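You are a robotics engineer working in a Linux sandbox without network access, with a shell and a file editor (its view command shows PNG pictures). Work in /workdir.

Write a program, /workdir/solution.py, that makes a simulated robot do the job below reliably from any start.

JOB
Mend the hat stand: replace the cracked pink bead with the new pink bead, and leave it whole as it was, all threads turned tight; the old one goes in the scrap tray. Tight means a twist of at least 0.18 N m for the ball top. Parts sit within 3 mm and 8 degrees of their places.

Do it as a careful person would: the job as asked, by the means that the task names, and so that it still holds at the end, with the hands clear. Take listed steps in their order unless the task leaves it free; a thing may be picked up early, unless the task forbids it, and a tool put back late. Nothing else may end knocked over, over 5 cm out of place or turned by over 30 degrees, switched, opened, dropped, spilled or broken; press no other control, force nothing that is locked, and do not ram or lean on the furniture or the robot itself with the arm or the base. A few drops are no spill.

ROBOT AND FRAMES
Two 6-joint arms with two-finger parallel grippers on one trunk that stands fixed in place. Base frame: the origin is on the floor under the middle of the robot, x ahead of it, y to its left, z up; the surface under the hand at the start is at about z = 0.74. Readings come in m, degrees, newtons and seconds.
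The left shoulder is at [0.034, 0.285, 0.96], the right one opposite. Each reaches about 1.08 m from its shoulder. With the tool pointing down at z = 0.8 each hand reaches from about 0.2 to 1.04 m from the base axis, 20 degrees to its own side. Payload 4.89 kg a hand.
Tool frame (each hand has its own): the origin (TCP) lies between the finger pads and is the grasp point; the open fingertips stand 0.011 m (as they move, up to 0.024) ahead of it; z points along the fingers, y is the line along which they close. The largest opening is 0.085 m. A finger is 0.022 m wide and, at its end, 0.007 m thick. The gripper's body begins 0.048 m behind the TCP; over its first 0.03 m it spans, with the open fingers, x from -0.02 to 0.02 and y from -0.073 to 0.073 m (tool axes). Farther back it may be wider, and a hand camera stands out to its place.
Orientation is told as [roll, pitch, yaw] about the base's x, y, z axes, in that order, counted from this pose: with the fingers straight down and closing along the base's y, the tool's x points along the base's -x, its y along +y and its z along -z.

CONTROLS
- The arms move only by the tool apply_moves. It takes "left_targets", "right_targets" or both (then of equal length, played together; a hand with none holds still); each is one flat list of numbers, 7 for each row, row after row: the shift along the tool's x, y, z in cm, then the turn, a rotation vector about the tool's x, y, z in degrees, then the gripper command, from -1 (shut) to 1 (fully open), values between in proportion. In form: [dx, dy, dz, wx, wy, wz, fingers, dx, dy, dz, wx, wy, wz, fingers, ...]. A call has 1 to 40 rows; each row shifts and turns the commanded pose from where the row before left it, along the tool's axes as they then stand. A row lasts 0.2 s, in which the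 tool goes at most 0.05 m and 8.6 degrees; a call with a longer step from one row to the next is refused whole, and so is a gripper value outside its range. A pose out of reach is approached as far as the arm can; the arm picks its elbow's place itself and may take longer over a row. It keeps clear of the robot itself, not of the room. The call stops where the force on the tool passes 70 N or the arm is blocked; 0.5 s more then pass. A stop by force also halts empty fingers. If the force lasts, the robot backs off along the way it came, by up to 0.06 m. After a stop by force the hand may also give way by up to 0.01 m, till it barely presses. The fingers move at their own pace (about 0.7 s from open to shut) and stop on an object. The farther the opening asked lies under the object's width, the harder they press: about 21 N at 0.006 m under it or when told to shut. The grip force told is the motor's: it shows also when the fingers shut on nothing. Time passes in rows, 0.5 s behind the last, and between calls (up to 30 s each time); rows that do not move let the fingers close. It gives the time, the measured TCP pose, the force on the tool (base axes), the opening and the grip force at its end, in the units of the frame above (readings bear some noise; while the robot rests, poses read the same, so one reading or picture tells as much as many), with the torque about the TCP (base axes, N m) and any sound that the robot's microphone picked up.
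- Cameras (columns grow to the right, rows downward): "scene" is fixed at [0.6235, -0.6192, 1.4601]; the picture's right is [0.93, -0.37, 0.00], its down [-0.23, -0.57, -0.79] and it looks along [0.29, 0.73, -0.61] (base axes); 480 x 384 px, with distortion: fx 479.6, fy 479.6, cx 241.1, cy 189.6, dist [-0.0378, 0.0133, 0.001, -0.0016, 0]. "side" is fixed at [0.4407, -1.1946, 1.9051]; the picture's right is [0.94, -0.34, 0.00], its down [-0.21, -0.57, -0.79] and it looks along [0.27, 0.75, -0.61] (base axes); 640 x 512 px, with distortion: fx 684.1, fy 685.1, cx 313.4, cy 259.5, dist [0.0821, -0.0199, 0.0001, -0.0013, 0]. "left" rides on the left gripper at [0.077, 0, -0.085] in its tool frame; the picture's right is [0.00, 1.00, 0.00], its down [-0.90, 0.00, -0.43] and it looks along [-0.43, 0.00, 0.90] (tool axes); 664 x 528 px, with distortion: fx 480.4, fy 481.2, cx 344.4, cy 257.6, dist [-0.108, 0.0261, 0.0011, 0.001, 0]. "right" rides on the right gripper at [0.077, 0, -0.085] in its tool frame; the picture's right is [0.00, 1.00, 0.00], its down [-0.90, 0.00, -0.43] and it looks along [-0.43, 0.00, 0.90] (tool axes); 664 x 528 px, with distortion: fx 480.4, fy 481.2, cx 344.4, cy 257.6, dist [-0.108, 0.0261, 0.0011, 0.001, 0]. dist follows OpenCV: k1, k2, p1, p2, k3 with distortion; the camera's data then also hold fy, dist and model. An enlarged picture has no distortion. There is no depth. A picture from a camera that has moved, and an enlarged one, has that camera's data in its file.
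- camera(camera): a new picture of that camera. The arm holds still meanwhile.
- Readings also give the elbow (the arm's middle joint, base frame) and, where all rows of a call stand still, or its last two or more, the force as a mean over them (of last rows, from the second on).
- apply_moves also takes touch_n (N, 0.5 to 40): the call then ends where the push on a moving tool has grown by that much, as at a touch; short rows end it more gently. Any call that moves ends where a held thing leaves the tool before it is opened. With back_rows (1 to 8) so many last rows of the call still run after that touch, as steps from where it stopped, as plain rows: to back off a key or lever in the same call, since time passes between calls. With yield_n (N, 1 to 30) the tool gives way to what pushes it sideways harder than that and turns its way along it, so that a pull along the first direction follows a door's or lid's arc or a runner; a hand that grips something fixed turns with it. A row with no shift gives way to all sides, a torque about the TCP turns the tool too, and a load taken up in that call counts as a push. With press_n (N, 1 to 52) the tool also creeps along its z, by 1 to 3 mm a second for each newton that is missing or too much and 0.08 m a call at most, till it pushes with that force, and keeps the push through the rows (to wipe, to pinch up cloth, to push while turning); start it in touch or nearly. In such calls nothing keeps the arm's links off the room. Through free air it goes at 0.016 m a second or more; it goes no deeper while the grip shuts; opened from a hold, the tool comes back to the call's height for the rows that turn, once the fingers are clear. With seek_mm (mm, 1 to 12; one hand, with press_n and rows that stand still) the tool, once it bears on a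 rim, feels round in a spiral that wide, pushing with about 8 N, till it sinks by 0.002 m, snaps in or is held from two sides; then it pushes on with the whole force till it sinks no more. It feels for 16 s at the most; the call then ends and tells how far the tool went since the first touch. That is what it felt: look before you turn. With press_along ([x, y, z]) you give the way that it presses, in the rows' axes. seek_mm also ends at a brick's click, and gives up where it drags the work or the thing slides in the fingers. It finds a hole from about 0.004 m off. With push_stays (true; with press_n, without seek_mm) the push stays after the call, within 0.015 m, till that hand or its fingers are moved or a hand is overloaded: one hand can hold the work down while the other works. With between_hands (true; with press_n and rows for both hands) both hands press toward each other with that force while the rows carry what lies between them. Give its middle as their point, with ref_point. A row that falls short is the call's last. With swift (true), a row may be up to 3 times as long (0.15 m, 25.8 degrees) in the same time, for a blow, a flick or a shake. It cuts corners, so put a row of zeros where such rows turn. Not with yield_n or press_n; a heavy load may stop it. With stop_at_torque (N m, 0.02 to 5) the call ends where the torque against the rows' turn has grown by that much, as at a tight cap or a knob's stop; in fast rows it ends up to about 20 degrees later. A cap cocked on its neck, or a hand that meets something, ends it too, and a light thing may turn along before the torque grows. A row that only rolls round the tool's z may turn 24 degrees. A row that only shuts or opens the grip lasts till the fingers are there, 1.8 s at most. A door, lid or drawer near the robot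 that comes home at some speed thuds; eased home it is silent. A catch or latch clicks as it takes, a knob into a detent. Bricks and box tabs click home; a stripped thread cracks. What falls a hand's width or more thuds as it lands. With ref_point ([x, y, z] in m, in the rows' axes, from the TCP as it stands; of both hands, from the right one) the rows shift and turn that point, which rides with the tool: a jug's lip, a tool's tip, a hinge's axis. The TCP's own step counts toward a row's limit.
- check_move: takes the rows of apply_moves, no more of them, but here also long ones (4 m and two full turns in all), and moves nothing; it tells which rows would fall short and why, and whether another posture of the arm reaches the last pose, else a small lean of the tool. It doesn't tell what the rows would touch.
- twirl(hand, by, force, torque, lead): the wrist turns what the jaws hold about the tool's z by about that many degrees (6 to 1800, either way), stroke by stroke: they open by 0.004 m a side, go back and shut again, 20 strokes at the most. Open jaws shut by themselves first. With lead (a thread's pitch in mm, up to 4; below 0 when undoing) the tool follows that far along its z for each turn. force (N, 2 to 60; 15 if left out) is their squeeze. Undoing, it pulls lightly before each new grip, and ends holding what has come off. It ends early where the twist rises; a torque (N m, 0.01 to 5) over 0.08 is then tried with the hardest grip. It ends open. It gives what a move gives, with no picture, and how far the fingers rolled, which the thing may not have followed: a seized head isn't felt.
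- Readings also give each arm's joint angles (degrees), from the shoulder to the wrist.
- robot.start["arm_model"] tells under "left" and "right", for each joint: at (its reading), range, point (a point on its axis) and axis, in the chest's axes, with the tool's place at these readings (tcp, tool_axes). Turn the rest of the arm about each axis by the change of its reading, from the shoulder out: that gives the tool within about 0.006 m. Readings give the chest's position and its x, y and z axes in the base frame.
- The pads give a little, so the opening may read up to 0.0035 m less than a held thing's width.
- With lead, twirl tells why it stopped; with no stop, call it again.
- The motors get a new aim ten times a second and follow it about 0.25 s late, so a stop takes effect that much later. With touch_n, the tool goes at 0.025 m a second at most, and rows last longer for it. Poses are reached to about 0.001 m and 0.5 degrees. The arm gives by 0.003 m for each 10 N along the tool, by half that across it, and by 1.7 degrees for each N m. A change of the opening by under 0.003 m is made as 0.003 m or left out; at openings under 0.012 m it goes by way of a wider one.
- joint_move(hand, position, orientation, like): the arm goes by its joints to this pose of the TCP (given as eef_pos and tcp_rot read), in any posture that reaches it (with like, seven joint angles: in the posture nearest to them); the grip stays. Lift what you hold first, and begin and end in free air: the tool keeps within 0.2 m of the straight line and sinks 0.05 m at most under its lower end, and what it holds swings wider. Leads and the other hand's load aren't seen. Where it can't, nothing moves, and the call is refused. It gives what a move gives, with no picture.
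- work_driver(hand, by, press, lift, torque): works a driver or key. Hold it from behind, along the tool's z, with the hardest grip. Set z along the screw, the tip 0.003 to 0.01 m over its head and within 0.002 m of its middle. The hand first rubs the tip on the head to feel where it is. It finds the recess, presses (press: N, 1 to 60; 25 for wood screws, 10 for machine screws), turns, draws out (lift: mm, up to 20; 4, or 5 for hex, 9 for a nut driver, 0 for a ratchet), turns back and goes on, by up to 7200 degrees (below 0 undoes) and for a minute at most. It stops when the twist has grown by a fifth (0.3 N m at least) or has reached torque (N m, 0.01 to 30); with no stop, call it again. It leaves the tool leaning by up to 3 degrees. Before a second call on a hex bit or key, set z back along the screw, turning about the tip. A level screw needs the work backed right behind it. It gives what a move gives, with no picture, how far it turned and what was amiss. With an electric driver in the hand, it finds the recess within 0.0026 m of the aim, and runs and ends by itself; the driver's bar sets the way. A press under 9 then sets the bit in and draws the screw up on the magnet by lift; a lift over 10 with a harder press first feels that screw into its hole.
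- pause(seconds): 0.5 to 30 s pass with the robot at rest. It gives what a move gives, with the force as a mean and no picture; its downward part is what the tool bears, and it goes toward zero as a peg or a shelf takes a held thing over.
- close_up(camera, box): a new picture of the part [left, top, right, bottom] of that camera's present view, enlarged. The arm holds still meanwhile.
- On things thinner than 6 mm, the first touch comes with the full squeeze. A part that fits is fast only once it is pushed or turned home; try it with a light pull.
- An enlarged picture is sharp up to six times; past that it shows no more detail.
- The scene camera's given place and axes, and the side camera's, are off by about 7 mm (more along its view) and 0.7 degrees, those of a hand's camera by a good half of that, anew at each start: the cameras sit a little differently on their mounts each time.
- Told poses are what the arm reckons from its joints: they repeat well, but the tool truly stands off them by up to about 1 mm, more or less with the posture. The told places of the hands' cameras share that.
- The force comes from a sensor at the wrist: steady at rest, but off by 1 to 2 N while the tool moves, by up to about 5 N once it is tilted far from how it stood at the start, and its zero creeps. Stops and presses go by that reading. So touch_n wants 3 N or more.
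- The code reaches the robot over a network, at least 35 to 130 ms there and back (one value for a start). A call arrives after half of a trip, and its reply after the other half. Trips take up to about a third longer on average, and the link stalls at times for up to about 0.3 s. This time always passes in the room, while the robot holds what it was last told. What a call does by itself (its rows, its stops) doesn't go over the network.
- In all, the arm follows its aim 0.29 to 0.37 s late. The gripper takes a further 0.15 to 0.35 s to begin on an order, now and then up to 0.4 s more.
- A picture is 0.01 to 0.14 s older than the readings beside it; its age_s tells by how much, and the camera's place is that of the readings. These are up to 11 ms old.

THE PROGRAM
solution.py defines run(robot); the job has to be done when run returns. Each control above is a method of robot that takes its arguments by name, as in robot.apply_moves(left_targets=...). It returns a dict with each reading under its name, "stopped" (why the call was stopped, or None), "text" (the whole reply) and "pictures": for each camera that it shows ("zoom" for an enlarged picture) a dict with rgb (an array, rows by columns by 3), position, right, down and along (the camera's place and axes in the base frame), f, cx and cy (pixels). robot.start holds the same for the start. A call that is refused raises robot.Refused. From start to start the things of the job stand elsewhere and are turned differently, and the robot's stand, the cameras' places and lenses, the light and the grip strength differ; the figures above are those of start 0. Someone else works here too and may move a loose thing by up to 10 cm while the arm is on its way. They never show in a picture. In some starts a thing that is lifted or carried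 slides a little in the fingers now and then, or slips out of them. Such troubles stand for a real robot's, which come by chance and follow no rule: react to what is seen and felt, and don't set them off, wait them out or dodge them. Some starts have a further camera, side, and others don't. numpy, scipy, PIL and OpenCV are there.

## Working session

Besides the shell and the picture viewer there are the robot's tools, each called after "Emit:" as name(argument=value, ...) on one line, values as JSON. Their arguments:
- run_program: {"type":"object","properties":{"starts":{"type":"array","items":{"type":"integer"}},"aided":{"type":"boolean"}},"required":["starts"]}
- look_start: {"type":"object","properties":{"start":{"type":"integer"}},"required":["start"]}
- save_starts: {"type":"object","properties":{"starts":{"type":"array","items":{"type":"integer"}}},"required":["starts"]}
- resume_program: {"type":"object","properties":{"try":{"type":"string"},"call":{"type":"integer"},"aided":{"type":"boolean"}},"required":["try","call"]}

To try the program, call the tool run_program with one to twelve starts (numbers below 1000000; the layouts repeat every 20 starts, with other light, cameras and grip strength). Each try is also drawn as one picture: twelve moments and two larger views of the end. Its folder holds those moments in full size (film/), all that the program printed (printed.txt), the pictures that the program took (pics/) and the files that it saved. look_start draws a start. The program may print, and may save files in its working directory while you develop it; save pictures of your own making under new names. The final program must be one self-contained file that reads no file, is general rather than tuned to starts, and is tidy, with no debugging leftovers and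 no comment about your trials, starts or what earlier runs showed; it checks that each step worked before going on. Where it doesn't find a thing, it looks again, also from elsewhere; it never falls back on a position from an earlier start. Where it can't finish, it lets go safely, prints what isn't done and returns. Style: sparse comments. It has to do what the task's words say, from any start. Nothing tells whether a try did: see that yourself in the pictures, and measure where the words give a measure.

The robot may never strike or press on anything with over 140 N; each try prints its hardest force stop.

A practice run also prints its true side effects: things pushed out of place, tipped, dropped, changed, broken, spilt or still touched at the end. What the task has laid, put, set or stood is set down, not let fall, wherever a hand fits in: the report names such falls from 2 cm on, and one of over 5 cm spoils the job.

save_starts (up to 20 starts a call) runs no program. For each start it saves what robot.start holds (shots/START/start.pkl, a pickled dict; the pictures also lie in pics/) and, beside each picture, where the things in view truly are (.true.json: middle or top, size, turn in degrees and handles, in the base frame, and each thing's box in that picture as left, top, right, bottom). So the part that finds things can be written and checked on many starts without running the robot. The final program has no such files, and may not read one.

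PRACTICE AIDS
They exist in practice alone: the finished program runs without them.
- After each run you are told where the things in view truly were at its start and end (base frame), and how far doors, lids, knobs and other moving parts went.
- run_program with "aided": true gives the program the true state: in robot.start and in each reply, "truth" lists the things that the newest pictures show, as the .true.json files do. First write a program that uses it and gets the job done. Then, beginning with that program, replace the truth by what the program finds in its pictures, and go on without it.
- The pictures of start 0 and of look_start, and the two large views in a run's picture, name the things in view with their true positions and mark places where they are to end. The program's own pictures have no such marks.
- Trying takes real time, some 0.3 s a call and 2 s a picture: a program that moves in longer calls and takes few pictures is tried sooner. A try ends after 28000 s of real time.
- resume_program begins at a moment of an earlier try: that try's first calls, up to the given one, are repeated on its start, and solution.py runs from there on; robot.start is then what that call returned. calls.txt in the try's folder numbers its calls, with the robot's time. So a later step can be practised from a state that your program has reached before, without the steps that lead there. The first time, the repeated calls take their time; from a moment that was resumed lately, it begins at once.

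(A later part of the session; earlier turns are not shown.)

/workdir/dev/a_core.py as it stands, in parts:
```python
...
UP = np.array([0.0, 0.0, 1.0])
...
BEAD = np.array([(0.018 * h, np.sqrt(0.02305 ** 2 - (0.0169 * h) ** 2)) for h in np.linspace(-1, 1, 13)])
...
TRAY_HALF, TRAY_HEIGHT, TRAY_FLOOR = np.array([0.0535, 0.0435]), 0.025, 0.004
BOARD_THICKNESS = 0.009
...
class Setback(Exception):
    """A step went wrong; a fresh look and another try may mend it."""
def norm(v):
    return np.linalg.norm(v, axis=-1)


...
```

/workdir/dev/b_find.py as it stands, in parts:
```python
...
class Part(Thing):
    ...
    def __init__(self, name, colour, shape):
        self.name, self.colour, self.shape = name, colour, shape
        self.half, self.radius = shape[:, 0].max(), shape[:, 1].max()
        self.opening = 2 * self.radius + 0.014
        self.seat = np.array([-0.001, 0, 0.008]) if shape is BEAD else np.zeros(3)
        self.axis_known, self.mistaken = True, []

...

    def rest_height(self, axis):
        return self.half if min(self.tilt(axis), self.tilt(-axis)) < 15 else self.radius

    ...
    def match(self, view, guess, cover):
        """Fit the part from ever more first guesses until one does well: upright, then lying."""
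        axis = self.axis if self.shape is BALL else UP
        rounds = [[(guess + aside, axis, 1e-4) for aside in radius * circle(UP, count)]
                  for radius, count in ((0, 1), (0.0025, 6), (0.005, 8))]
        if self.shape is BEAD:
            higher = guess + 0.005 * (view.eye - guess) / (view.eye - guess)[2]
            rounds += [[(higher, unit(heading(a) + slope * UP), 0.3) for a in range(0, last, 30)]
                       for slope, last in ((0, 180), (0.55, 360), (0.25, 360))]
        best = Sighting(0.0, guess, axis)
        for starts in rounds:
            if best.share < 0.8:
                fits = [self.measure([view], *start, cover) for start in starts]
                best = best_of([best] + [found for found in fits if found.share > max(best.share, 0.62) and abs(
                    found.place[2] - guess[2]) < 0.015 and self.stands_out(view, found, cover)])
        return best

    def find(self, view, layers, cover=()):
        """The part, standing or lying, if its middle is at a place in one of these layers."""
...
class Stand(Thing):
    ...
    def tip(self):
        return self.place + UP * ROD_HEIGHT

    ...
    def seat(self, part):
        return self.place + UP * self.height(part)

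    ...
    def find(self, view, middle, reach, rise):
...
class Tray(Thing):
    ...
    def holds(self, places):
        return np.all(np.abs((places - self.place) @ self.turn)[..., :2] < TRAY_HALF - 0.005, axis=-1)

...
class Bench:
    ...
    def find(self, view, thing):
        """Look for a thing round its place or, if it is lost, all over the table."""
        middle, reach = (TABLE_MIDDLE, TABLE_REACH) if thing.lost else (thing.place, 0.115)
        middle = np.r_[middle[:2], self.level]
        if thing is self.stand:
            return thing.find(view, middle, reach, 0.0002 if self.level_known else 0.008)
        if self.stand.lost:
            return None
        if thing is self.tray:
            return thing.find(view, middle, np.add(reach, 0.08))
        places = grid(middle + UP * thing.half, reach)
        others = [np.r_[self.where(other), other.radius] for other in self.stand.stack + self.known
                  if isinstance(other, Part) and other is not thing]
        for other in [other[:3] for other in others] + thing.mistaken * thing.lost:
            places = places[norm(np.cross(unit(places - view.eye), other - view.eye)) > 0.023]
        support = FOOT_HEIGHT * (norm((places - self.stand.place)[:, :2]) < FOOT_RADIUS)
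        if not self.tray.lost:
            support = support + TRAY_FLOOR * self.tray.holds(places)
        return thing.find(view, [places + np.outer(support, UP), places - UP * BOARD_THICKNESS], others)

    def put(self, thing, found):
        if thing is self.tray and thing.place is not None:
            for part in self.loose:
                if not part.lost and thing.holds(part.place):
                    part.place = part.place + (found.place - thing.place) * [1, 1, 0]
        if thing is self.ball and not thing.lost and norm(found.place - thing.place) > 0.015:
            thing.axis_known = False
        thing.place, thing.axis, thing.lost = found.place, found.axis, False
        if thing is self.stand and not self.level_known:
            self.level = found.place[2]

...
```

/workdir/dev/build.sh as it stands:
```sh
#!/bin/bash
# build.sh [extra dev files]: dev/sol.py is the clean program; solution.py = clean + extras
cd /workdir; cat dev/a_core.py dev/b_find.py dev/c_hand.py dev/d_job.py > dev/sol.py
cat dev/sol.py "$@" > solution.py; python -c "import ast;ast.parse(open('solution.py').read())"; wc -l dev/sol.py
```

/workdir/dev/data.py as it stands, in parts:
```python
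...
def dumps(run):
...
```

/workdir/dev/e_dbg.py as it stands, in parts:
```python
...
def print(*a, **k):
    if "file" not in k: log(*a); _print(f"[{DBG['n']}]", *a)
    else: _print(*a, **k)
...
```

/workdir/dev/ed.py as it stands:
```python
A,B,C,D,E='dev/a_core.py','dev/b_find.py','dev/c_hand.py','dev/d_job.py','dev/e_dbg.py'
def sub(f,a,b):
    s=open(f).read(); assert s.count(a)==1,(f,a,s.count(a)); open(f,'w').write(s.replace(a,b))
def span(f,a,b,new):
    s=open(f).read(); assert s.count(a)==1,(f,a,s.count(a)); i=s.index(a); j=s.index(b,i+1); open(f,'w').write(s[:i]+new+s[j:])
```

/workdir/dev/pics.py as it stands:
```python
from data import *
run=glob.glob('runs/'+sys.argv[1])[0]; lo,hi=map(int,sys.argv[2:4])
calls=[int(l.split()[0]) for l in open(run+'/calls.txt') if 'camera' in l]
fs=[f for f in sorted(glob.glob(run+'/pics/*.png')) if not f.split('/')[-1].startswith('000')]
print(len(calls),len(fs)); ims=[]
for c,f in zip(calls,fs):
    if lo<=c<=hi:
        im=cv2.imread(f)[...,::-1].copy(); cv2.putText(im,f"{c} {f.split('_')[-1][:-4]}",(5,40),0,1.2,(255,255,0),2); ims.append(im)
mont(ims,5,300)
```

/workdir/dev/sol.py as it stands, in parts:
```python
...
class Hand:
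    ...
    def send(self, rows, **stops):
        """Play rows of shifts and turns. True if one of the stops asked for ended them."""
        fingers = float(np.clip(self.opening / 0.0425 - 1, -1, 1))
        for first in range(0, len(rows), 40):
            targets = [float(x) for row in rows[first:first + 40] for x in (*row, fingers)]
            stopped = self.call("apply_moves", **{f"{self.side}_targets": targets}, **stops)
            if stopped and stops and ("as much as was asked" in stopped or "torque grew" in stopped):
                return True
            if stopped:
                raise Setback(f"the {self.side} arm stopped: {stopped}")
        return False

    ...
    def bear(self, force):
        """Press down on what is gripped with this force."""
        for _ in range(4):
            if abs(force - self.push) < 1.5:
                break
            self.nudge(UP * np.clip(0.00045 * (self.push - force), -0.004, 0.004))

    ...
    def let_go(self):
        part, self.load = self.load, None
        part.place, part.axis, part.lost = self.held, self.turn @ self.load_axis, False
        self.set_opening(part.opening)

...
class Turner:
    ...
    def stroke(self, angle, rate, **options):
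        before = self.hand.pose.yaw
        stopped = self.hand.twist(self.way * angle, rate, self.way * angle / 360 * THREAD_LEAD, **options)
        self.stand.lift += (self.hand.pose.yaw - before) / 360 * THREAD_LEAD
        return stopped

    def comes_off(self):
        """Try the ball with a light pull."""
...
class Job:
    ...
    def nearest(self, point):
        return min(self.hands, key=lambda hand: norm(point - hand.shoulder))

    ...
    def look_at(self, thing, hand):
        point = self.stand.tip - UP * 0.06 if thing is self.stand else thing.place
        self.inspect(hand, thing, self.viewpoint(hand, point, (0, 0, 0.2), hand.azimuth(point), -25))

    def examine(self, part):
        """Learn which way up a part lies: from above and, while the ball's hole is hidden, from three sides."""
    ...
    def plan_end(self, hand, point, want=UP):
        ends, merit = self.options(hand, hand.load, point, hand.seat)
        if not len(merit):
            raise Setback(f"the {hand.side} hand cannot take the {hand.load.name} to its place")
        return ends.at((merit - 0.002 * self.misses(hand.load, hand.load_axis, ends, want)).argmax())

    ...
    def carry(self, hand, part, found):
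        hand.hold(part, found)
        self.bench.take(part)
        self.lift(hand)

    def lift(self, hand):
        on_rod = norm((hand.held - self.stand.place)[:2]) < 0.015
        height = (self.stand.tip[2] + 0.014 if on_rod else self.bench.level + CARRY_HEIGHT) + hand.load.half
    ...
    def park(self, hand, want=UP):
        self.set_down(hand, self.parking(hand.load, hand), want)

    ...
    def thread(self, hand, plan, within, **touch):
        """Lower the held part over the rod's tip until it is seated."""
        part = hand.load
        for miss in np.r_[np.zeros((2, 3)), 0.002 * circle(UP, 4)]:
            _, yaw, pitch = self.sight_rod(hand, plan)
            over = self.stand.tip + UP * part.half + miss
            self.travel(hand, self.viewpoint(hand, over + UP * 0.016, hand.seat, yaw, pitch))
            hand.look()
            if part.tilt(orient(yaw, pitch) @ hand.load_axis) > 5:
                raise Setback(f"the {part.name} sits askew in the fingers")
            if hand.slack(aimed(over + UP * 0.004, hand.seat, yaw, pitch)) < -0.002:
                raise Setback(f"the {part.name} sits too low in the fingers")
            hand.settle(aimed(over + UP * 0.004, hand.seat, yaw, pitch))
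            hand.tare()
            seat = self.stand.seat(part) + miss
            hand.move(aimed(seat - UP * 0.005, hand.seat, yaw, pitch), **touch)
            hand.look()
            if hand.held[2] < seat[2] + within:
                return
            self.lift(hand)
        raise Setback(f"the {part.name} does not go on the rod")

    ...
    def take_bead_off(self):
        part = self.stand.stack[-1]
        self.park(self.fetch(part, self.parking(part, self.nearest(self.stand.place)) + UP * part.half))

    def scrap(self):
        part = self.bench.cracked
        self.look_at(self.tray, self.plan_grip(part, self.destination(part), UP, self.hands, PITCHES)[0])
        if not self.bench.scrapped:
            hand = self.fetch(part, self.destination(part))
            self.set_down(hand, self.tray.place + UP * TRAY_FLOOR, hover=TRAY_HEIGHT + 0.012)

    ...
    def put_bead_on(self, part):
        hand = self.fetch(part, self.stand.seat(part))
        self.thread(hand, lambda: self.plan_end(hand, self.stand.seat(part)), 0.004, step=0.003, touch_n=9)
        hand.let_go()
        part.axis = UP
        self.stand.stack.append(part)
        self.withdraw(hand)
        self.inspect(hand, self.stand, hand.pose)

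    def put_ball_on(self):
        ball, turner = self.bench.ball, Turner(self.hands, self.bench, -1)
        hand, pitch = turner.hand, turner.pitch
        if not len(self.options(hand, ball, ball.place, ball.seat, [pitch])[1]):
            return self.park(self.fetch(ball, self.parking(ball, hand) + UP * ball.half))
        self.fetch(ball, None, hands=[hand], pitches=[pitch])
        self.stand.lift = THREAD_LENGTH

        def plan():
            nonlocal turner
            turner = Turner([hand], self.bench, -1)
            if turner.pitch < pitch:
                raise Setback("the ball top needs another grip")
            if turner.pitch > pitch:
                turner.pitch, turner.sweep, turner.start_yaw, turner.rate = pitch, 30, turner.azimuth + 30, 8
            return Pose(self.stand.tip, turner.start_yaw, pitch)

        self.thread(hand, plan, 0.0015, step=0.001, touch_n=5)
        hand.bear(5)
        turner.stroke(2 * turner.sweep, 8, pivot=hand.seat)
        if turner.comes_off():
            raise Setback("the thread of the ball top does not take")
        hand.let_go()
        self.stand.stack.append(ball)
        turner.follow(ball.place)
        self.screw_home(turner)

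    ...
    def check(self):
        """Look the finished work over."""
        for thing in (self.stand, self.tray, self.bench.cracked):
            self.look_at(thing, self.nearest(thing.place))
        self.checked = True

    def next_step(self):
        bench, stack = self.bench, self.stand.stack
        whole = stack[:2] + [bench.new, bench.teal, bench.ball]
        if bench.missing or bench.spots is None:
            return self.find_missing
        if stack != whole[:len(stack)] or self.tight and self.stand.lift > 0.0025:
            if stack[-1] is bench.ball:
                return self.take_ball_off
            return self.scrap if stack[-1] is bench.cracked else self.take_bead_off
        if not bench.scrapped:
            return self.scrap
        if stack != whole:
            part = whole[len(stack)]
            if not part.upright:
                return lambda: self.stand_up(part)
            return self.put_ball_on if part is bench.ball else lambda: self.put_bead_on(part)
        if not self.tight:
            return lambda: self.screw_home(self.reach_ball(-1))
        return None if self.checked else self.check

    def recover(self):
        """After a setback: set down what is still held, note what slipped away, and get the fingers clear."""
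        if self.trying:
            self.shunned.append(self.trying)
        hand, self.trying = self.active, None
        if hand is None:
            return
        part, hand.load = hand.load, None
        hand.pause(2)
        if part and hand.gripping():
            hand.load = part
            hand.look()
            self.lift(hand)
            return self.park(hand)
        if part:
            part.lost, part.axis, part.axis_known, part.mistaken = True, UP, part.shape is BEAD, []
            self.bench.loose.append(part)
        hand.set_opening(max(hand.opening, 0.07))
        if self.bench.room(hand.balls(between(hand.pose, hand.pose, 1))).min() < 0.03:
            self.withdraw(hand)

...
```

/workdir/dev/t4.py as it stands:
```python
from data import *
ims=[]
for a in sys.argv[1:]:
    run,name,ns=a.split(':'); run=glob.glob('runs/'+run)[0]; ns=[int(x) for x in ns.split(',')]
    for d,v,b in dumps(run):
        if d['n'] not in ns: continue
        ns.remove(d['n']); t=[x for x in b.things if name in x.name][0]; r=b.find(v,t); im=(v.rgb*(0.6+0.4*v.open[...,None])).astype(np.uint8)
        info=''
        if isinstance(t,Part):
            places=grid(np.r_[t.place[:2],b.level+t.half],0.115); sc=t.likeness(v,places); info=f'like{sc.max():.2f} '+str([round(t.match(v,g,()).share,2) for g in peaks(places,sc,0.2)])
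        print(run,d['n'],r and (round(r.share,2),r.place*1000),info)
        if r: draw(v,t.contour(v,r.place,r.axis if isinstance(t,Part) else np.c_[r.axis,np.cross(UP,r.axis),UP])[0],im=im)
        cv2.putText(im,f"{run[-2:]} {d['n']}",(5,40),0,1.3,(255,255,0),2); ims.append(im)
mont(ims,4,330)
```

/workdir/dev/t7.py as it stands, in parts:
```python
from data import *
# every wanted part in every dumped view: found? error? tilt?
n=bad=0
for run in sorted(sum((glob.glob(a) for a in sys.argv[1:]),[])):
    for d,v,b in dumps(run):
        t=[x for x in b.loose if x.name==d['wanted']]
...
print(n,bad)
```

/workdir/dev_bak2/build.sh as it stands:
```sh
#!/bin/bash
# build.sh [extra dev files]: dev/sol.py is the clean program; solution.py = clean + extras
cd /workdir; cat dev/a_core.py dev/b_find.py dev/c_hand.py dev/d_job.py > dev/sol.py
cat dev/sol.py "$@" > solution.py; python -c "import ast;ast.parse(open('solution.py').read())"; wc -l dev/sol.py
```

Emit:
run_program(starts=[64,66,75,77,83,86,92,98], aided=true)

```text
start 64: the program ran to its end; ended at 1029 s after 641 calls; force stops 0; side effects: none; picture: runs/016_start64/film.png
truly, at the start (base frame, m): hat stand foot middle [0.889, -0.099, 0.835], turned -100.0 degrees; white bead middle [0.889, -0.099, 0.785], turned -100.0 degrees; yellow bead middle [0.889, -0.099, 0.821], turned -100.0 degrees; pink bead middle [0.769, -0.117, 0.767], turned 58.0 degrees; teal bead middle [0.889, -0.099, 0.893], turned -100.0 degrees; ball top middle [0.889, -0.099, 0.937], turned -100.0 degrees; cracked pink bead middle [0.889, -0.099, 0.857], turned -100.0 degrees; scrap top [0.813, -0.296, 0.753], turned -92.0 degrees; scrap tray middle [0.813, -0.296, 0.761], turned -92.0 degrees
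truly, at the end (base frame, m): hat stand foot middle [0.891, -0.098, 0.835], turned -98.0 degrees; white bead middle [0.891, -0.098, 0.785], turned -98.0 degrees; yellow bead middle [0.891, -0.098, 0.821], turned -98.0 degrees; pink bead middle [0.891, -0.098, 0.857], turned 56.0 degrees; teal bead middle [0.891, -0.098, 0.893], turned -138.0 degrees; ball top middle [0.891, -0.098, 0.937], turned 82.0 degrees; cracked pink bead middle [0.811, -0.297, 0.771], turned -90.0 degrees; scrap top [0.812, -0.296, 0.753], turned -92.0 degrees
[641] The hat stand is mended.
[641] end 1029 tight T 0.37

start 66: the program ran to its end; ended at 1394 s after 832 calls; force stops 0; side effects: none; picture: runs/016_start66/film.png
truly, at the start (base frame, m): hat stand foot middle [0.88, 0.087, 0.835], turned -102.0 degrees; white bead middle [0.88, 0.087, 0.785], turned -102.0 degrees; yellow bead middle [0.88, 0.087, 0.821], turned -102.0 degrees; pink bead middle [0.864, 0.321, 0.767], turned -89.0 degrees; teal bead middle [0.88, 0.087, 0.893], turned -102.0 degrees; ball top middle [0.88, 0.087, 0.937], turned -102.0 degrees; cracked pink bead middle [0.88, 0.087, 0.857], turned -102.0 degrees; scrap top [0.825, -0.097, 0.753], turned -83.0 degrees; scrap tray middle [0.825, -0.097, 0.761], turned -83.0 degrees
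truly, at the end (base frame, m): hat stand foot middle [0.88, 0.088, 0.835], turned -103.0 degrees; white bead middle [0.88, 0.088, 0.785], turned -103.0 degrees; yellow bead middle [0.88, 0.088, 0.821], turned -103.0 degrees; pink bead middle [0.88, 0.088, 0.857], turned -113.0 degrees; teal bead middle [0.88, 0.088, 0.893], turned -42.0 degrees; ball top middle [0.88, 0.088, 0.937], turned -41.0 degrees; cracked pink bead middle [0.824, -0.098, 0.771], turned -122.0 degrees; scrap top [0.825, -0.097, 0.753], turned -83.0 degrees
[340] Setback: the new pink bead sits askew in the fingers
[367] DROP new pink bead [811.2 185.1 852.1]
[368] Setback: the new pink bead slipped out of the fingers
[466] DROP ball top [784.6 200.8 984.3]
[467] Setback: the ball top slipped out of the fingers
[832] The hat stand is mended.
[832] end 1394 tight T 0.32

start 75: the program ran to its end; ended at 890 s after 559 calls; force stops 0; side effects: none; picture: runs/016_start75/film.png
truly, at the start (base frame, m): hat stand foot middle [0.807, -0.011, 0.835], turned -84.0 degrees; white bead middle [0.807, -0.011, 0.785], turned -84.0 degrees; yellow bead middle [0.807, -0.011, 0.821], turned -84.0 degrees; pink bead middle [0.824, 0.099, 0.767], turned -145.0 degrees; teal bead middle [0.807, -0.011, 0.893], turned -84.0 degrees; ball top middle [0.807, -0.011, 0.937], turned -84.0 degrees; cracked pink bead middle [0.807, -0.011, 0.857], turned -84.0 degrees; scrap top [0.794, -0.159, 0.753], turned -87.0 degrees
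truly, at the end (base frame, m): hat stand foot middle [0.807, -0.011, 0.835], turned -85.0 degrees; white bead middle [0.807, -0.011, 0.785], turned -85.0 degrees; yellow bead middle [0.807, -0.011, 0.821], turned -86.0 degrees; pink bead middle [0.806, -0.011, 0.857], turned 131.0 degrees; teal bead middle [0.806, -0.011, 0.893], turned -89.0 degrees; ball top middle [0.807, -0.011, 0.937], turned 103.0 degrees; cracked pink bead middle [0.794, -0.159, 0.771], turned -84.0 degrees; scrap top [0.794, -0.159, 0.753], turned -87.0 degrees
[195] DROP new pink bead [737.2 -22.4 934.2]
[196] Setback: the new pink bead slipped out of the fingers
[300] Setback: the ball top is not where it was
[321] DROP ball top [ 830.9 -244.9  821.1]
[322] Setback: the ball top slipped out of the fingers
[559] The hat stand is mended.
[559] end 890 tight T 0.37

start 77: the program ran to its end; ended at 642 s after 407 calls; force stops 0; side effects: none; picture: runs/016_start77/film.png
truly, at the start (base frame, m): hat stand foot middle [0.861, -0.058, 0.835], turned -90.0 degrees; white bead middle [0.861, -0.058, 0.785], turned -90.0 degrees; yellow bead middle [0.861, -0.058, 0.821], turned -90.0 degrees; pink bead middle [0.844, 0.225, 0.767], turned -150.0 degrees; teal bead middle [0.861, -0.058, 0.893], turned -90.0 degrees; ball top middle [0.861, -0.058, 0.937], turned -90.0 degrees; cracked pink bead middle [0.861, -0.058, 0.857], turned -90.0 degrees; scrap top [0.865, -0.202, 0.753], turned -93.0 degrees; scrap tray middle [0.865, -0.202, 0.761], turned -93.0 degrees
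truly, at the end (base frame, m): hat stand foot middle [0.862, -0.058, 0.835], turned -81.0 degrees; white bead middle [0.862, -0.058, 0.785], turned -81.0 degrees; yellow bead middle [0.862, -0.058, 0.821], turned -81.0 degrees; pink bead middle [0.862, -0.058, 0.857], turned -170.0 degrees; teal bead middle [0.862, -0.058, 0.893], turned -81.0 degrees; ball top middle [0.862, -0.058, 0.937], turned -87.0 degrees; cracked pink bead middle [0.862, -0.202, 0.771], turned -80.0 degrees; scrap top [0.865, -0.202, 0.753], turned -93.0 degrees
[407] The hat stand is mended.
[407] end 642 tight T 0.35

start 83: the program ran to its end; ended at 1315 s after 686 calls; force stops 0; side effects: hs cracked was dropped, not set down; picture: runs/016_start83/film.png
truly, at the start (base frame, m): hat stand foot middle [0.897, -0.105, 0.835], turned -82.0 degrees; white bead middle [0.897, -0.105, 0.785], turned -82.0 degrees; yellow bead middle [0.897, -0.105, 0.821], turned -82.0 degrees; pink bead middle [0.781, 0.16, 0.767], turned 150.0 degrees; teal bead middle [0.897, -0.105, 0.893], turned -82.0 degrees; ball top middle [0.897, -0.105, 0.937], turned -82.0 degrees; cracked pink bead middle [0.897, -0.105, 0.857], turned -82.0 degrees; scrap top [0.754, -0.002, 0.753], turned -178.0 degrees; scrap tray middle [0.754, -0.002, 0.761], turned -178.0 degrees
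truly, at the end (base frame, m): hat stand foot middle [0.897, -0.105, 0.835], turned -80.0 degrees; white bead middle [0.897, -0.105, 0.785], turned -79.0 degrees; yellow bead middle [0.897, -0.105, 0.821], turned -79.0 degrees; pink bead middle [0.791, -0.034, 0.79], turned 138.0 degrees; teal bead middle [0.865, -0.358, 0.767], turned -96.0 degrees; ball top middle [0.866, -0.243, 0.775], turned 8.0 degrees; cracked pink bead middle [0.783, 0.008, 0.775], turned 33.0 degrees; scrap top [0.755, -0.002, 0.753], turned -178.0 degrees
[309] DROP cracked pink bead [749.3  -1.7 978. ]
[310] Setback: the cracked pink bead slipped out of the fingers
[331] DROP new pink bead [792.9 -98.8 841.8]
[332] Setback: the new pink bead slipped out of the fingers
[343] Setback: the new pink bead is not where it was
[374] Setback: the new pink bead is not where it was
[397] Setback: the new pink bead is not where it was
[412] Setback: the new pink bead is not where it was
[446] Setback: cannot see the new pink bead
[456] Setback: the new pink bead is not where it was
[469] Setback: the new pink bead is not where it was
[503] Setback: cannot see the new pink bead
[513] Setback: the new pink bead is not where it was
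[526] Setback: the new pink bead is not where it was
[560] Setback: cannot see the new pink bead
[570] Setback: the new pink bead is not where it was
[583] Setback: the new pink bead is not where it was
[617] Setback: cannot see the new pink bead
[627] Setback: the new pink bead is not where it was
[640] Setback: the new pink bead is not where it was
[674] Setback: cannot see the new pink bead
[684] Setback: the new pink bead is not where it was
[686] Not done: the new bead is not on the stand; the teal bead is not in its place; the ball top is not screwed back on
[686] end 1315 tight T None

start 86: the program ran to its end; ended at 1533 s after 897 calls; force stops 0; side effects: none; picture: runs/016_start86/film.png
truly, at the start (base frame, m): hat stand foot middle [0.88, 0.087, 0.835], turned -102.0 degrees; white bead middle [0.88, 0.087, 0.785], turned -102.0 degrees; yellow bead middle [0.88, 0.087, 0.821], turned -102.0 degrees; pink bead middle [0.864, 0.321, 0.767], turned -89.0 degrees; teal bead middle [0.88, 0.087, 0.893], turned -102.0 degrees; ball top middle [0.88, 0.087, 0.937], turned -102.0 degrees; cracked pink bead middle [0.88, 0.087, 0.857], turned -102.0 degrees; scrap top [0.825, -0.097, 0.753], turned -83.0 degrees
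truly, at the end (base frame, m): hat stand foot middle [0.879, 0.089, 0.835], turned -102.0 degrees; white bead middle [0.879, 0.089, 0.785], turned -102.0 degrees; yellow bead middle [0.879, 0.089, 0.821], turned -102.0 degrees; pink bead middle [0.879, 0.089, 0.857], turned -119.0 degrees; teal bead middle [0.879, 0.089, 0.893], turned -97.0 degrees; ball top middle [0.879, 0.089, 0.937], turned -22.0 degrees; cracked pink bead middle [0.824, -0.098, 0.771], turned -113.0 degrees; scrap top [0.825, -0.097, 0.753], turned -83.0 degrees
[287] Setback: the teal bead slipped out of the fingers
[356] DROP new pink bead [723.9 129.3 841. ]
[357] Setback: the new pink bead slipped out of the fingers
[438] DROP ball top [852.4 165.7 944.9]
[439] Setback: the ball top slipped out of the fingers
[529] Setback: the ball top slipped out of the fingers
[897] The hat stand is mended.
[897] end 1533 tight T 0.36

start 92: the program ran to its end; ended at 958 s after 557 calls; force stops 0; side effects: none; picture: runs/016_start92/film.png
truly, at the start (base frame, m): hat stand foot middle [0.755, -0.005, 0.835], turned -53.0 degrees; white bead middle [0.755, -0.005, 0.785], turned -53.0 degrees; yellow bead middle [0.755, -0.005, 0.821], turned -53.0 degrees; pink bead middle [0.759, 0.245, 0.767], turned 154.0 degrees; teal bead middle [0.755, -0.005, 0.893], turned -53.0 degrees; ball top middle [0.755, -0.005, 0.937], turned -53.0 degrees; cracked pink bead middle [0.755, -0.005, 0.857], turned -53.0 degrees; scrap top [0.749, -0.189, 0.753], turned -86.0 degrees; scrap tray middle [0.749, -0.189, 0.761], turned -86.0 degrees
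truly, at the end (base frame, m): hat stand foot middle [0.756, -0.004, 0.835], turned -53.0 degrees; white bead middle [0.756, -0.004, 0.785], turned -53.0 degrees; yellow bead middle [0.756, -0.004, 0.821], turned -53.0 degrees; pink bead middle [0.756, -0.004, 0.857], turned 140.0 degrees; teal bead middle [0.756, -0.004, 0.893], turned -54.0 degrees; ball top middle [0.756, -0.004, 0.937], turned -152.0 degrees; cracked pink bead middle [0.75, -0.188, 0.771], turned -55.0 degrees; scrap top [0.749, -0.189, 0.753], turned -86.0 degrees
[280] DROP ball top [683.1  44.9 940.9]
[281] Setback: the ball top slipped out of the fingers
[557] The hat stand is mended.
[557] end 958 tight T 0.28

start 98: the program ran to its end; ended at 824 s after 528 calls; force stops 0; side effects: none; picture: runs/016_start98/film.png
truly, at the start (base frame, m): hat stand foot middle [0.785, 0.175, 0.835], turned -91.0 degrees; white bead middle [0.785, 0.175, 0.785], turned -91.0 degrees; yellow bead middle [0.785, 0.175, 0.821], turned -91.0 degrees; pink bead middle [0.743, 0.305, 0.767], turned 1.0 degrees; teal bead middle [0.785, 0.175, 0.893], turned -91.0 degrees; ball top middle [0.785, 0.175, 0.937], turned -91.0 degrees; cracked pink bead middle [0.785, 0.175, 0.857], turned -91.0 degrees; scrap top [0.753, -0.088, 0.753], turned -84.0 degrees
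truly, at the end (base frame, m): hat stand foot middle [0.785, 0.175, 0.835], turned -92.0 degrees; white bead middle [0.785, 0.175, 0.785], turned -92.0 degrees; yellow bead middle [0.785, 0.175, 0.821], turned -92.0 degrees; pink bead middle [0.785, 0.175, 0.857], turned -10.0 degrees; teal bead middle [0.785, 0.175, 0.893], turned -68.0 degrees; ball top middle [0.785, 0.175, 0.937], turned -14.0 degrees; cracked pink bead middle [0.751, -0.089, 0.771], turned -109.0 degrees; scrap top [0.753, -0.089, 0.753], turned -84.0 degrees
[252] DROP teal bead [732.8 346.7 786.4]
[253] Setback: the teal bead slipped out of the fingers
[304] DROP ball top [723.9 102.2 893.8]
[305] Setback: the ball top slipped out of the fingers
[528] The hat stand is mended.
[528] end 824 tight T 0.36
```

```bash
cd /workdir; L(){ awk -F'[[ ]' -v a=$2 -v b=$3 '$2>=a && $2<=b' runs/016_start$1/log.txt | grep -v "^^^\|route" | cut -c1-170; echo; }; L 83 309 376; L 66 325 345; L 75 285 306; python dev/pics.py 016_start83 333 376
```

```text
[309 t=508 r=797]    SOUND ['heard: thud']
[309 t=512 r=797] DROP cracked pink bead [749.3  -1.7 978. ]
[310 t=513 r=798] Setback: the cracked pink bead slipped out of the fingers
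[310 t=513 r=798] ^^^ setback
[310 t=513 r=798] == recover
[312 t=517 r=800] == find_missing
[316 t=524 r=805]   put cracked pink bead [786.1   8.2 771. ] s0.93 ax[0.76, 0.03, 0.65]  err[ 2.1  4.2 -5. ] tilt129
[316 t=524 r=805] == put_bead_on new pink bead
[316 t=524 r=805]   plan new pink bead right [774.5 157.2 775.7] y-139 p35
[319 t=534 r=811]   put new pink bead [779.9 160.7 768.1] s0.91 ax[0.0, -0.0, 1.0]  err[-1.1  0.7  1.1] tilt0
[319 t=534 r=811]   plan new pink bead right [777.  158.3 775.3] y-139 p35
[323 t=540 r=815]     spot new pink bead tool[-0.6  0.1  8.4] at[780.1 160.8 767.7] s0.94 tilt0.5 err[-0.9  0.8  0.7] tilt0 w0.0603 F[ 1.3 -0.1  0.6]
[330 t=548 r=823]     spot new pink bead tool[-0.7 -0.1  8.2] at[780.1 160.9 785.5] s0.85 tilt0.5 err[-0.9  0.9  0.5] tilt0 w0.0429 F[1.3 0.7 0.2]
[331 t=552 r=827] DROP new pink bead [792.9 -98.8 841.8]
[332 t=554 r=827] Setback: the new pink bead slipped out of the fingers
[332 t=554 r=827] ^^^ setback
[332 t=554 r=827] == recover
[334 t=558 r=829] == find_missing
[337 t=567 r=834]   put new pink bead [798.2 -26.3 779. ] s0.87 ax[0.44, 0.81, 0.38]  err[  7.2   7.7 -11. ] tilt27
[337 t=567 r=834] == stand_up new pink bead
[337 t=567 r=834] == examine new pink bead
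[340 t=576 r=840]   NOT SEEN new pink bead
[343 t=580 r=843]   NOT SEEN new pink bead
[343 t=580 r=843] Setback: the new pink bead is not where it was
[343 t=580 r=843] ^^^ setback
[343 t=580 r=843] == recover
[344 t=584 r=845] == find_missing
[350 t=594 r=852]   put new pink bead [812.9 -60.5 765.2] s0.70 ax[0.1, -0.9, 0.43]  err[ 21.9 -26.5 -24.8] tilt27
[350 t=594 r=852] == stand_up new pink bead
[350 t=594 r=852] == examine new pink bead
[353 t=604 r=860]   NOT SEEN new pink bead
[356 t=610 r=866]   put new pink bead [790.8 -30.2 783.2] s0.64 ax[0.52, -0.82, 0.24]  err[-0.2  3.8 -6.8] tilt27
[356 t=610 r=866]   plan new pink bead right [792.7 -35.9 788.6] y-71 p55
[359 t=616 r=871]   NOT SEEN new pink bead
[362 t=621 r=875]   put new pink bead [794.4 -20.1 775.6] s0.62 ax[0.14, 0.89, 0.43]  err[  3.4  13.9 -14.4] tilt27
[362 t=621 r=876]   plan new pink bead right [794.4 -17.7 783.3] y-91 p-10
[365 t=627 r=881]   put new pink bead [790.4 -35.6 776. ] s0.66 ax[0.77, -0.44, 0.47]  err[ -0.6  -1.6 -14. ] tilt27
[365 t=627 r=881]   plan new pink bead right [790.6 -35.8 784.1] y128 p5
[368 t=638 r=888]   NOT SEEN new pink bead
[371 t=642 r=892]   NOT SEEN new pink bead
[374 t=647 r=896]   NOT SEEN new pink bead
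[374 t=647 r=896] Setback: the new pink bead is not where it was
[374 t=647 r=896] ^^^ setback
[374 t=647 r=896] == recover
[376 t=653 r=898] == find_missing

[325 t=534 r=844]   put new pink bead [862.9 320.3 767.5] s0.98 ax[0.0, -0.0, 1.0]  err[-1.1 -0.7  0.5] tilt0
[325 t=534 r=844]   plan new pink bead left [859.7 318.3 774.7] y-148 p35
[329 t=540 r=848]     spot new pink bead tool[-0.7 -0.5  8.5] at[863.5 320.4 767.5] s0.94 tilt0.9 err[-0.5 -0.6  0.5] tilt0 w0.0609 F[ 0.7 -0.4  0.5]
[334 t=545 r=853]     spot new pink bead tool[-1.3  0.2  8. ] at[863.7 320.6 784.9] s0.87 tilt0.7 err[-0.3 -0.4  0.9] tilt1 w0.0444 F[ 1.2 -0.3 -0.8]
[337 t=553 r=863]     spot new pink bead tool[-13.3  -0.2  18.6] at[807.1  91.2 919.5] s0.82 tilt2.2 err[0.1 0.2 0.5] tilt2 w0.0429 F[ 0.6  0.7 -0.3]
[337 t=553 r=863]   put hat stand [880.6  86.4 748.1] s0.84 ax[0.0, 0.0, 1.0]  err[-0.4 -0.6] tilt0
[337 t=553 r=863]   put ball top [879.9 173.  777. ] s0.89 ax[0.0, 0.0, 1.0]  err[-1.1  0.  -0. ] tilt74
[340 t=558 r=868]     spot new pink bead tool[-13.8  -0.   19.7] at[881.   86.  952.8] s0.82 tilt5.2 err[0.  0.  0.8] tilt6 w0.0429 F[ 0.5  0.3 -0.2]
[340 t=558 r=868] Setback: the new pink bead sits askew in the fingers
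[340 t=558 r=868] ^^^ setback
[340 t=558 r=868] == recover
[343 t=562 r=871]     spot new pink bead tool[-13.9  -0.1  19.7] at[881.   86.1 952.7] s0.82 tilt5.3 err[0.  0.1 0.7] tilt6 w0.0429 F[ 0.8  0.3 -0.2]
[343 t=562 r=871] == park 
[343 t=562 r=871]   set_down at [812.4 261.  747.9]

[289 t=443 r=650]     spot teal bead tool[-1.2 -0.2  6.8] at[806.6  -9.3 894.3] s0.80 tilt0.9 err[-0.4  0.7  1.3] tilt0 w0.0444 F[0.6 1.3 3.6]
[289 t=443 r=650]   let_go [806.6  -9.3 894.3] F [0.6 1.3 3.6]
[294 t=448 r=655]   put hat stand [806.3  -9.8 748.4] s0.80 ax[0.0, 0.0, 1.0]  err[-0.7  1.2] tilt0
[294 t=448 r=657] == put_ball_on
[294 t=448 r=657]   plan ball top right [ 777.2 -301.1  775.5] y169 p0
[297 t=455 r=666]   NOT SEEN ball top
[300 t=459 r=671]   NOT SEEN ball top
[300 t=459 r=671] Setback: the ball top is not where it was
[300 t=459 r=671] ^^^ setback
[300 t=459 r=671] == recover
[302 t=463 r=673] == find_missing
[305 t=470 r=678]   put ball top [ 875.  -341.2  778.6] s0.94 ax[0.0, -0.0, 1.0]  err[0.  2.8 2.6] tilt39
[305 t=470 r=678] == put_ball_on
[305 t=470 r=678]   plan ball top right [ 875.  -341.2  778.6] y26 p0

159 159
```

View /workdir/my/a.png

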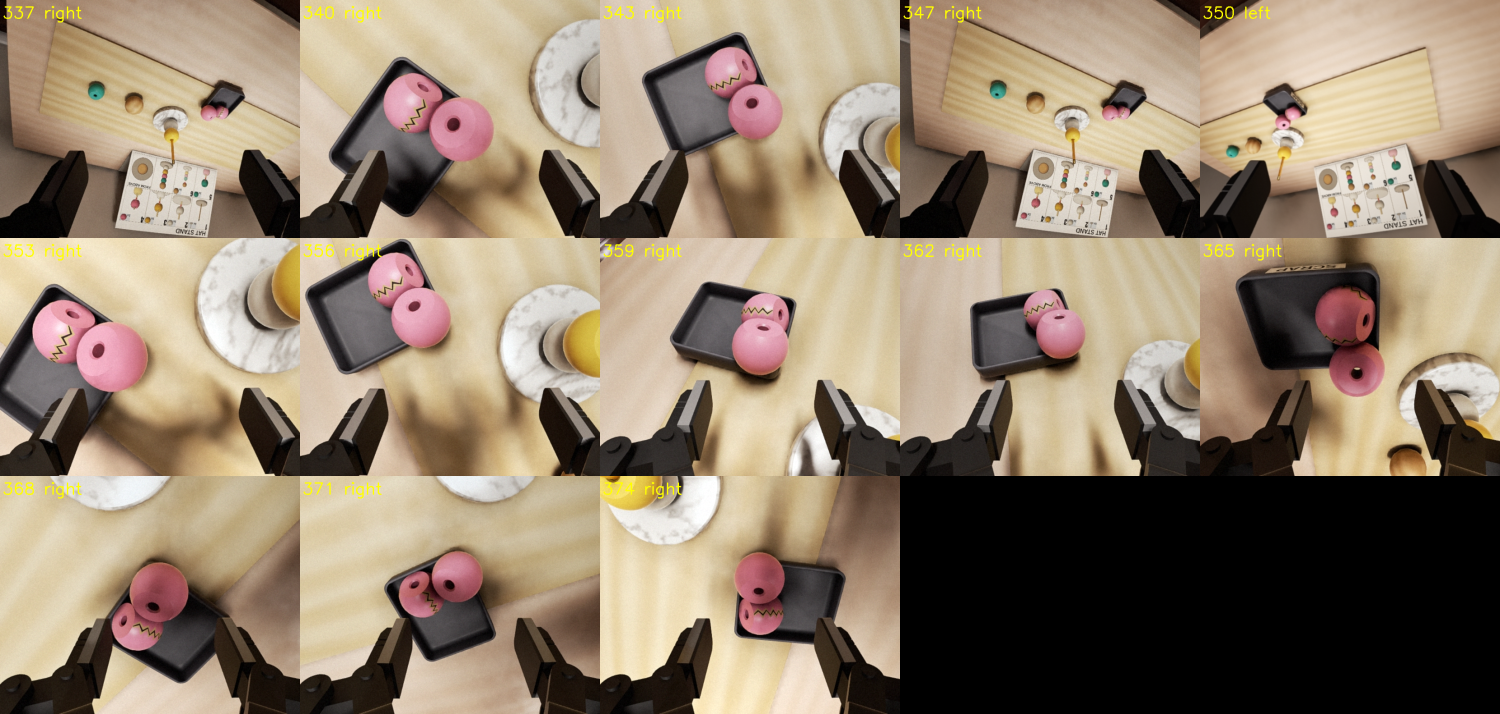

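```bash
cd /workdir; L(){ awk -F'[[ ]' -v a=$2 -v b=$3 '$2>=a && $2<=b' runs/016_start$1/log.txt | grep "route\|put ball\|put teal\|SOUND\|HOLE\|== " | cut -c1-250; echo; }; L 66 240 338; L 75 120 325; sed -n '334,337p' runs/016_start66/calls.txt; python - <<'EOF'
import sys; sys.path.insert(0,'dev')
from data import *
for run in ('runs/016_start66','runs/016_start75'):
    last=None
    for d,v,b in dumps(run):
        t=d['truth'].get('ball top'); c=t and (t['centre'],t['tilt'])
        if c!=last: print(run,d['n'],c)
        last=c
EOF
```

```text
[259 t=424 r=754] == park 
[259 t=424 r=754]   route [880.7  86.8 959.5] y46 p-6 [853.2 152.8 959.5] y46 p-6 [838.4 188.3 848.8] y46 p-6 [817.4 215.9 793.8] y35 p-5 [817.4 215.9 793.8] y35 p-5
[269 t=439 r=767]   put ball top [817.5 215.7 775.2] s0.89 ax[0.0, 0.0, 1.0]  err[-0.5 -0.3  0.2] tilt0
[269 t=439 r=767] == take_bead_off
[284 t=462 r=786] == park 
[284 t=462 r=786]   route [876.8  88.2 959.5] y157 p35 [885.7 159.2 959.5] y157 p35 [890.5 197.5 848.3] y157 p35 [923.8 223.7 793.3] y146 p35 [923.8 223.7 793.3] y146 p35
[294 t=476 r=800]   put teal bead [926.5 221.7 766.8] s0.94 ax[0.0, -0.0, 1.0]  err[-0.5  0.7 -0.2] tilt0
[294 t=476 r=800] == scrap
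[312 t=511 r=826]   route [877.   86.5 958.9] y-184 p35 [867.9  15.8 958.9] y-184 p35 [863.  -22.3 848.8] y-184 p35 [820.8 -98.3 818.8] y-196 p35 [820.8 -98.3 814.8] y-196 p35
[322 t=526 r=840] == put_bead_on new pink bead
[334 t=545 r=853]   route [860.6 318.8 792.2] y-148 p35 [860.6 318.8 848.2] y-148 p35 [678.8 112.8 848.2] y-183 p35 [723.5 105.2 941.4] y-183 p35 [806.5  91.  941.4] y-183 p35
[337 t=553 r=863]   put ball top [879.9 173.  777. ] s0.89 ax[0.0, 0.0, 1.0]  err[-1.1  0.  -0. ] tilt74
[337 t=553 r=864]   route [807.3  91.  942.4] y-183 p35 [807.3  91.  984.9] y-183 p35 [843.8 101.2 984.9] y-183 p35 [880.8  86.2 977. ] y-183 p35

[120 t=170 r=343] == park 
[120 t=170 r=343]   route [806.1 -10.  959.9] y170 p0 [ 794.3 -100.   959.9] y170 p0 [ 788.  -148.5  848.7] y170 p0 [ 776.8 -300.7  793.7] y169 p0 [ 776.8 -300.7  793.7] y169 p0
[130 t=184 r=363]   put ball top [ 777.2 -301.1  775.5] s0.94 ax[0.0, -0.0, 1.0]  err[0.2 0.9 0.5] tilt0
[130 t=184 r=363] == take_bead_off
[143 t=204 r=387] == park 
[143 t=204 r=387]   route [802.2 -10.9 958.9] y190 p35 [774.8  55.2 958.9] y190 p35 [760.   90.8 818. ] y190 p35 [748.2 182.7 793. ] y203 p35 [748.2 182.7 793. ] y203 p35
[153 t=217 r=407]   put teal bead [751.1 184.1 768. ] s0.90 ax[0.0, 0.0, 1.0]  err[-0.9  0.1  1. ] tilt0
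[153 t=217 r=407] == scrap
[171 t=250 r=442]   route [802.4 -11.7 959.1] y-151 p35 [793.3 -82.8 959.1] y-151 p35 [ 788.4 -121.   849. ] y-151 p35 [ 790.1 -160.2  819. ] y-150 p35 [ 790.1 -160.2  815. ] y-150 p35
[181 t=264 r=463] == put_bead_on new pink bead
[194 t=291 r=492]   route [819.5  98.7 792.5] y196 p35 [819.5  98.7 792.5] y196 p35 [715.3  56.5 817.5] y190 p35 [721.4  28.8 940.7] y190 p35 [732.8 -22.4 940.7] y190 p35
[195 t=291 r=497]    SOUND ['heard: thud']
[196 t=297 r=498] == recover
[198 t=301 r=500] == find_missing
[202 t=309 r=506] == stand_up new pink bead
[202 t=309 r=506] == examine new pink bead
[220 t=342 r=534] == park  
[220 t=342 r=535]   route [624.9 -97.  796.8] y158 p-20 [624.9 -97.  821.9] y158 p-20 [ 914.3 -100.9  849.6] y182 p40 [ 914.3 -100.9  794.6] y182 p40
[230 t=357 r=553] == put_bead_on new pink bead
[243 t=372 r=570]   route [ 918.8 -101.   792.9] y182 p35 [ 918.8 -101.   847.8] y182 p35 [645.7 -75.6 847.8] y190 p35 [676.3 -57.  940.9] y190 p35 [733.  -22.4 940.9] y190 p35
[246 t=380 r=580]   route [732.4 -22.  941.3] y190 p35 [732.4 -22.  984.9] y190 p35 [767.3 -29.8 984.9] y190 p35 [802.4 -10.5 961.4] y190 p35
[261 t=403 r=606] == put_bead_on teal bead
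[264 t=408 r=609]   put teal bead [750.9 184.2 767.8] s0.88 ax[0.0, 0.0, 1.0]  err[-1.1  0.2  0.8] tilt0
[276 t=422 r=622]   route [748.5 183.6 793. ] y202 p35 [748.5 183.6 792.5] y202 p35 [693.8   3.9 792.5] y190 p35 [707.6  -5.3 940.7] y190 p35 [733.1 -22.4 940.7] y190 p35
[279 t=428 r=629]   route [733.2 -23.3 940. ] y190 p35 [733.2 -23.3 984.9] y190 p35 [768.1 -29.6 984.9] y190 p35 [803.2 -10.3 960.8] y190 p35
[294 t=448 r=657] == put_ball_on
[300 t=459 r=671] == recover
[302 t=463 r=673] == find_missing
[305 t=470 r=678]   put ball top [ 875.  -341.2  778.6] s0.94 ax[0.0, -0.0, 1.0]  err[0.  2.8 2.6] tilt39
[305 t=470 r=678] == put_ball_on
[308 t=476 r=682]   put ball top [ 875.  -342.9  776.3] s0.88 ax[0.0, -0.0, 1.0]  err[0.  1.1 0.3] tilt39
[320 t=490 r=696]   route [ 875.  -343.6  793.8] y26 p0 [ 875.  -343.6  794.7] y26 p0 [ 788.1 -148.   849.7] y170 p0 [784.1 -97.5 963.5] y170 p0 [776.8  -3.8 963.5] y170 p0
[322 t=494 r=704] == recover
[324 t=498 r=715] == find_missing

334 545.3 s camera
335 552.2 s apply_moves
336 553.3 s pause
337 553.4 s camera
runs/016_start66 9 ([0.88, 0.087, 0.937], 0)
runs/016_start66 269 ([0.818, 0.216, 0.775], 0)
runs/016_start66 337 ([0.881, 0.173, 0.777], 74)
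runs/016_start66 472 ([0.743, 0.231, 0.775], 180)
runs/016_start66 497 ([0.853, 0.231, 0.777], 90)
runs/016_start66 524 ([0.844, 0.224, 0.775], 0)
runs/016_start66 554 ([0.861, 0.229, 0.775], 0)
runs/016_start66 569 ([0.895, 0.103, 0.968], 5)
runs/016_start66 824 ([0.88, 0.088, 0.937], 0)
runs/016_start75 9 ([0.807, -0.011, 0.937], 0)
runs/016_start75 130 ([0.777, -0.302, 0.775], 0)
runs/016_start75 297 ([0.874, -0.343, 0.776], 42)
runs/016_start75 300 ([0.875, -0.344, 0.776], 39)
runs/016_start75 327 ([0.853, -0.257, 0.775], 0)
runs/016_start75 366 ([0.773, -0.306, 0.777], 90)
runs/016_start75 397 ([0.777, -0.301, 0.775], 0)
runs/016_start75 416 ([0.776, -0.006, 0.964], 0)
runs/016_start75 552 ([0.807, -0.011, 0.937], 0)
```

```bash
cd /workdir; cat > /tmp/e1.py <<'EOF'
import sys; sys.path.insert(0,'dev')
from ed import *
sub(B,"if thing is self.ball and not thing.lost and norm(found.place - thing.place) > 0.015:","if thing is self.ball and norm(found.place - thing.place) > 0.008:")
sub(B,"self.axis_known, self.mistaken = True, []","self.axis_known, self.fell, self.mistaken = True, False, []")
sub(B,"((0, 180), (0.55, 360), (0.25, 360))","((0, 180), (0.55, 360), (0.25, 360), (1.8, 360))")
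sub(B,'''        if not self.tray.lost:
            support = support + TRAY_FLOOR * self.tray.holds(places)
        return thing.find(view, [places + np.outer(support, UP), places - UP * BOARD_THICKNESS], others)
''','''        layers = [places + np.outer(support, UP), places - UP * BOARD_THICKNESS]
        if not self.tray.lost:
            layers[0][self.tray.holds(places), 2] += TRAY_FLOOR
            layers.append(places[norm(places - self.tray.place) < 0.08] + UP * TRAY_HEIGHT)
        return thing.find(view, layers, others)
''')
sub(D,'''        """Lower the held part over the rod's tip until it is seated."""''','''        """Lower the held part over the rod's tip. True once it is seated."""''')
sub(D,'''                return
            self.lift(hand)
        raise Setback(f"the {part.name} does not go on the rod")
''','''                return True
            self.lift(hand)
        return False
''')
sub(D,'''        self.thread(hand, lambda: self.plan_end(hand, self.stand.seat(part)), 0.004, step=0.003, touch_n=9)
''','''        if not self.thread(hand, lambda: self.plan_end(hand, self.stand.seat(part)), 0.004, step=0.003, touch_n=9):
            raise Setback(f"the {part.name} does not go on the rod")
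''')
sub(D,'''        self.thread(hand, plan, 0.0015, step=0.001, touch_n=5)
        hand.bear(5)
        turner.stroke(2 * turner.sweep, 8, pivot=hand.seat)
        if turner.comes_off():
            raise Setback("the thread of the ball top does not take")
''','''        if not self.thread(hand, plan, 0.0015, step=0.001, touch_n=5):
            ball.axis_known = False
            raise Setback("the ball top does not go on the rod")
        hand.bear(5)
        turner.stroke(2 * turner.sweep, 8, pivot=hand.seat)
        if turner.comes_off():
            raise Setback("the thread of the ball top does not take")
''')
sub(D,'''        part = self.stand.stack[-1]
        self.park(''','''        part = self.stand.stack[-1]
        part.fell = False
        self.park(''')
sub(D,'''        part = self.bench.cracked
        self.look_at(''','''        part = self.bench.cracked
        fell, part.fell = part.fell, False
        self.look_at(''')
sub(D,"        if not self.bench.scrapped:\n            hand =","        if fell or not self.bench.scrapped:\n            hand =")
sub(D,"        if stack != whole[:len(stack)] or self.tight and self.stand.lift > 0.0025:","        if stack != whole[:len(stack)] or stack[-1].fell or self.tight and self.stand.lift > 0.0025:")
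sub(D,"        if not bench.scrapped:\n","        if bench.cracked.fell or not bench.scrapped:\n")
sub(D,'''            part.lost, part.axis, part.axis_known, part.mistaken = True, UP, part.shape is BEAD, []
''','''            part.slip()
''')
sub(B,'''    def rest_height(self, axis):''','''    def slip(self):
        """A ball that fell may lie any way up; a bead that fell has to be set down anew, wherever it landed."""
        self.lost, self.axis, self.mistaken = True, UP, []
        self.axis_known = self.fell = self.shape is BEAD

    def rest_height(self, axis):''')
sub(C,"        part.place, part.axis, part.lost = self.held, self.turn @ self.load_axis, False\n","        part.place, part.axis, part.lost, part.fell = self.held, self.turn @ self.load_axis, False, False\n")
EOF
python /tmp/e1.py; dev/build.sh dev/e_dbg.py; time python dev/t7.py 'runs/016*' 'runs/015*' 2>&1 | sed 's/np.float64//g' | tail -40
```

```text
1549 dev/sol.py
runs/015_start62 553 cracked pink bead ((0.82), (2.4), 78) 0 0.41
runs/015_start67 460 cracked pink bead ((0.85), (3.5), 0) 0 0.09
runs/015_start69 488 cracked pink bead ((0.85), (5.0), 0) 0 0.08
runs/015_start70 519 cracked pink bead ((0.8), (3.8), 0) 0 0.19
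runs/015_start71 450 cracked pink bead ((0.84), (3.6), 0) 0 0.08
runs/015_start73 235 ball top None 123 0.16
runs/015_start73 238 ball top ((0.76), (3.4), 0) 123 0.31
runs/015_start73 458 cracked pink bead ((0.82), (3.1), 0) 0 0.08
runs/015_start74 288 ball top ((0.75), (3.9), 0) 90 0.49
runs/015_start74 534 cracked pink bead ((0.84), (4.0), 0) 0 0.08
runs/015_start79 435 cracked pink bead ((0.85), (4.1), 0) 0 0.08
runs/016_start64 640 cracked pink bead ((0.82), (2.7), 87) 0 0.23
runs/016_start66 831 cracked pink bead ((0.8), (6.2), 0) 0 0.13
runs/016_start75 297 ball top None 42 0.24
runs/016_start75 300 ball top None 39 0.24
runs/016_start75 558 cracked pink bead ((0.82), (4.5), 0) 0 0.08
runs/016_start77 406 cracked pink bead ((0.8), (5.2), 0) 0 0.13
runs/016_start83 394 new pink bead ((0.75), (1.1), 18) 27 1.41
runs/016_start83 397 new pink bead ((0.77), (1.3), 44) 27 1.36
runs/016_start86 450 ball top None 39 0.18
runs/016_start86 896 cracked pink bead ((0.79), (7.8), 0) 0 2.9
runs/016_start92 556 cracked pink bead ((0.8), (2.1), 88) 0 0.27
runs/016_start98 527 cracked pink bead ((0.79), (2.6), 82) 0 0.6
318 23
real	1m44.212s
user	1m40.943s
sys	0m1.963s
```

```bash
cd /workdir; python - <<'EOF'
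import sys; sys.path.insert(0,'dev')
from ed import *
sub(D,'''        for thing in (self.stand, self.tray, self.bench.cracked):
            self.look_at(thing, self.nearest(thing.place))
''','''        for thing in (self.stand, self.tray):
            self.look_at(thing, self.nearest(thing.place))
        self.examine(self.bench.cracked)
''')
EOF
dev/build.sh dev/e_dbg.py; python dev/t4.py '015_start73:ball:235' '016_start75:ball:297,300' '016_start86:ball:450'
```

```text
1550 dev/sol.py
runs/015_start73 235 None like0.46 [0.0, np.float64(0.89), 0.0]
runs/016_start75 297 None like0.40 [0.0, 0.0, 0.0]
runs/016_start75 300 None like0.38 [0.0, 0.0, 0.0]
runs/016_start86 450 None like0.80 [np.float64(0.84), 0.0, 0.0]
```

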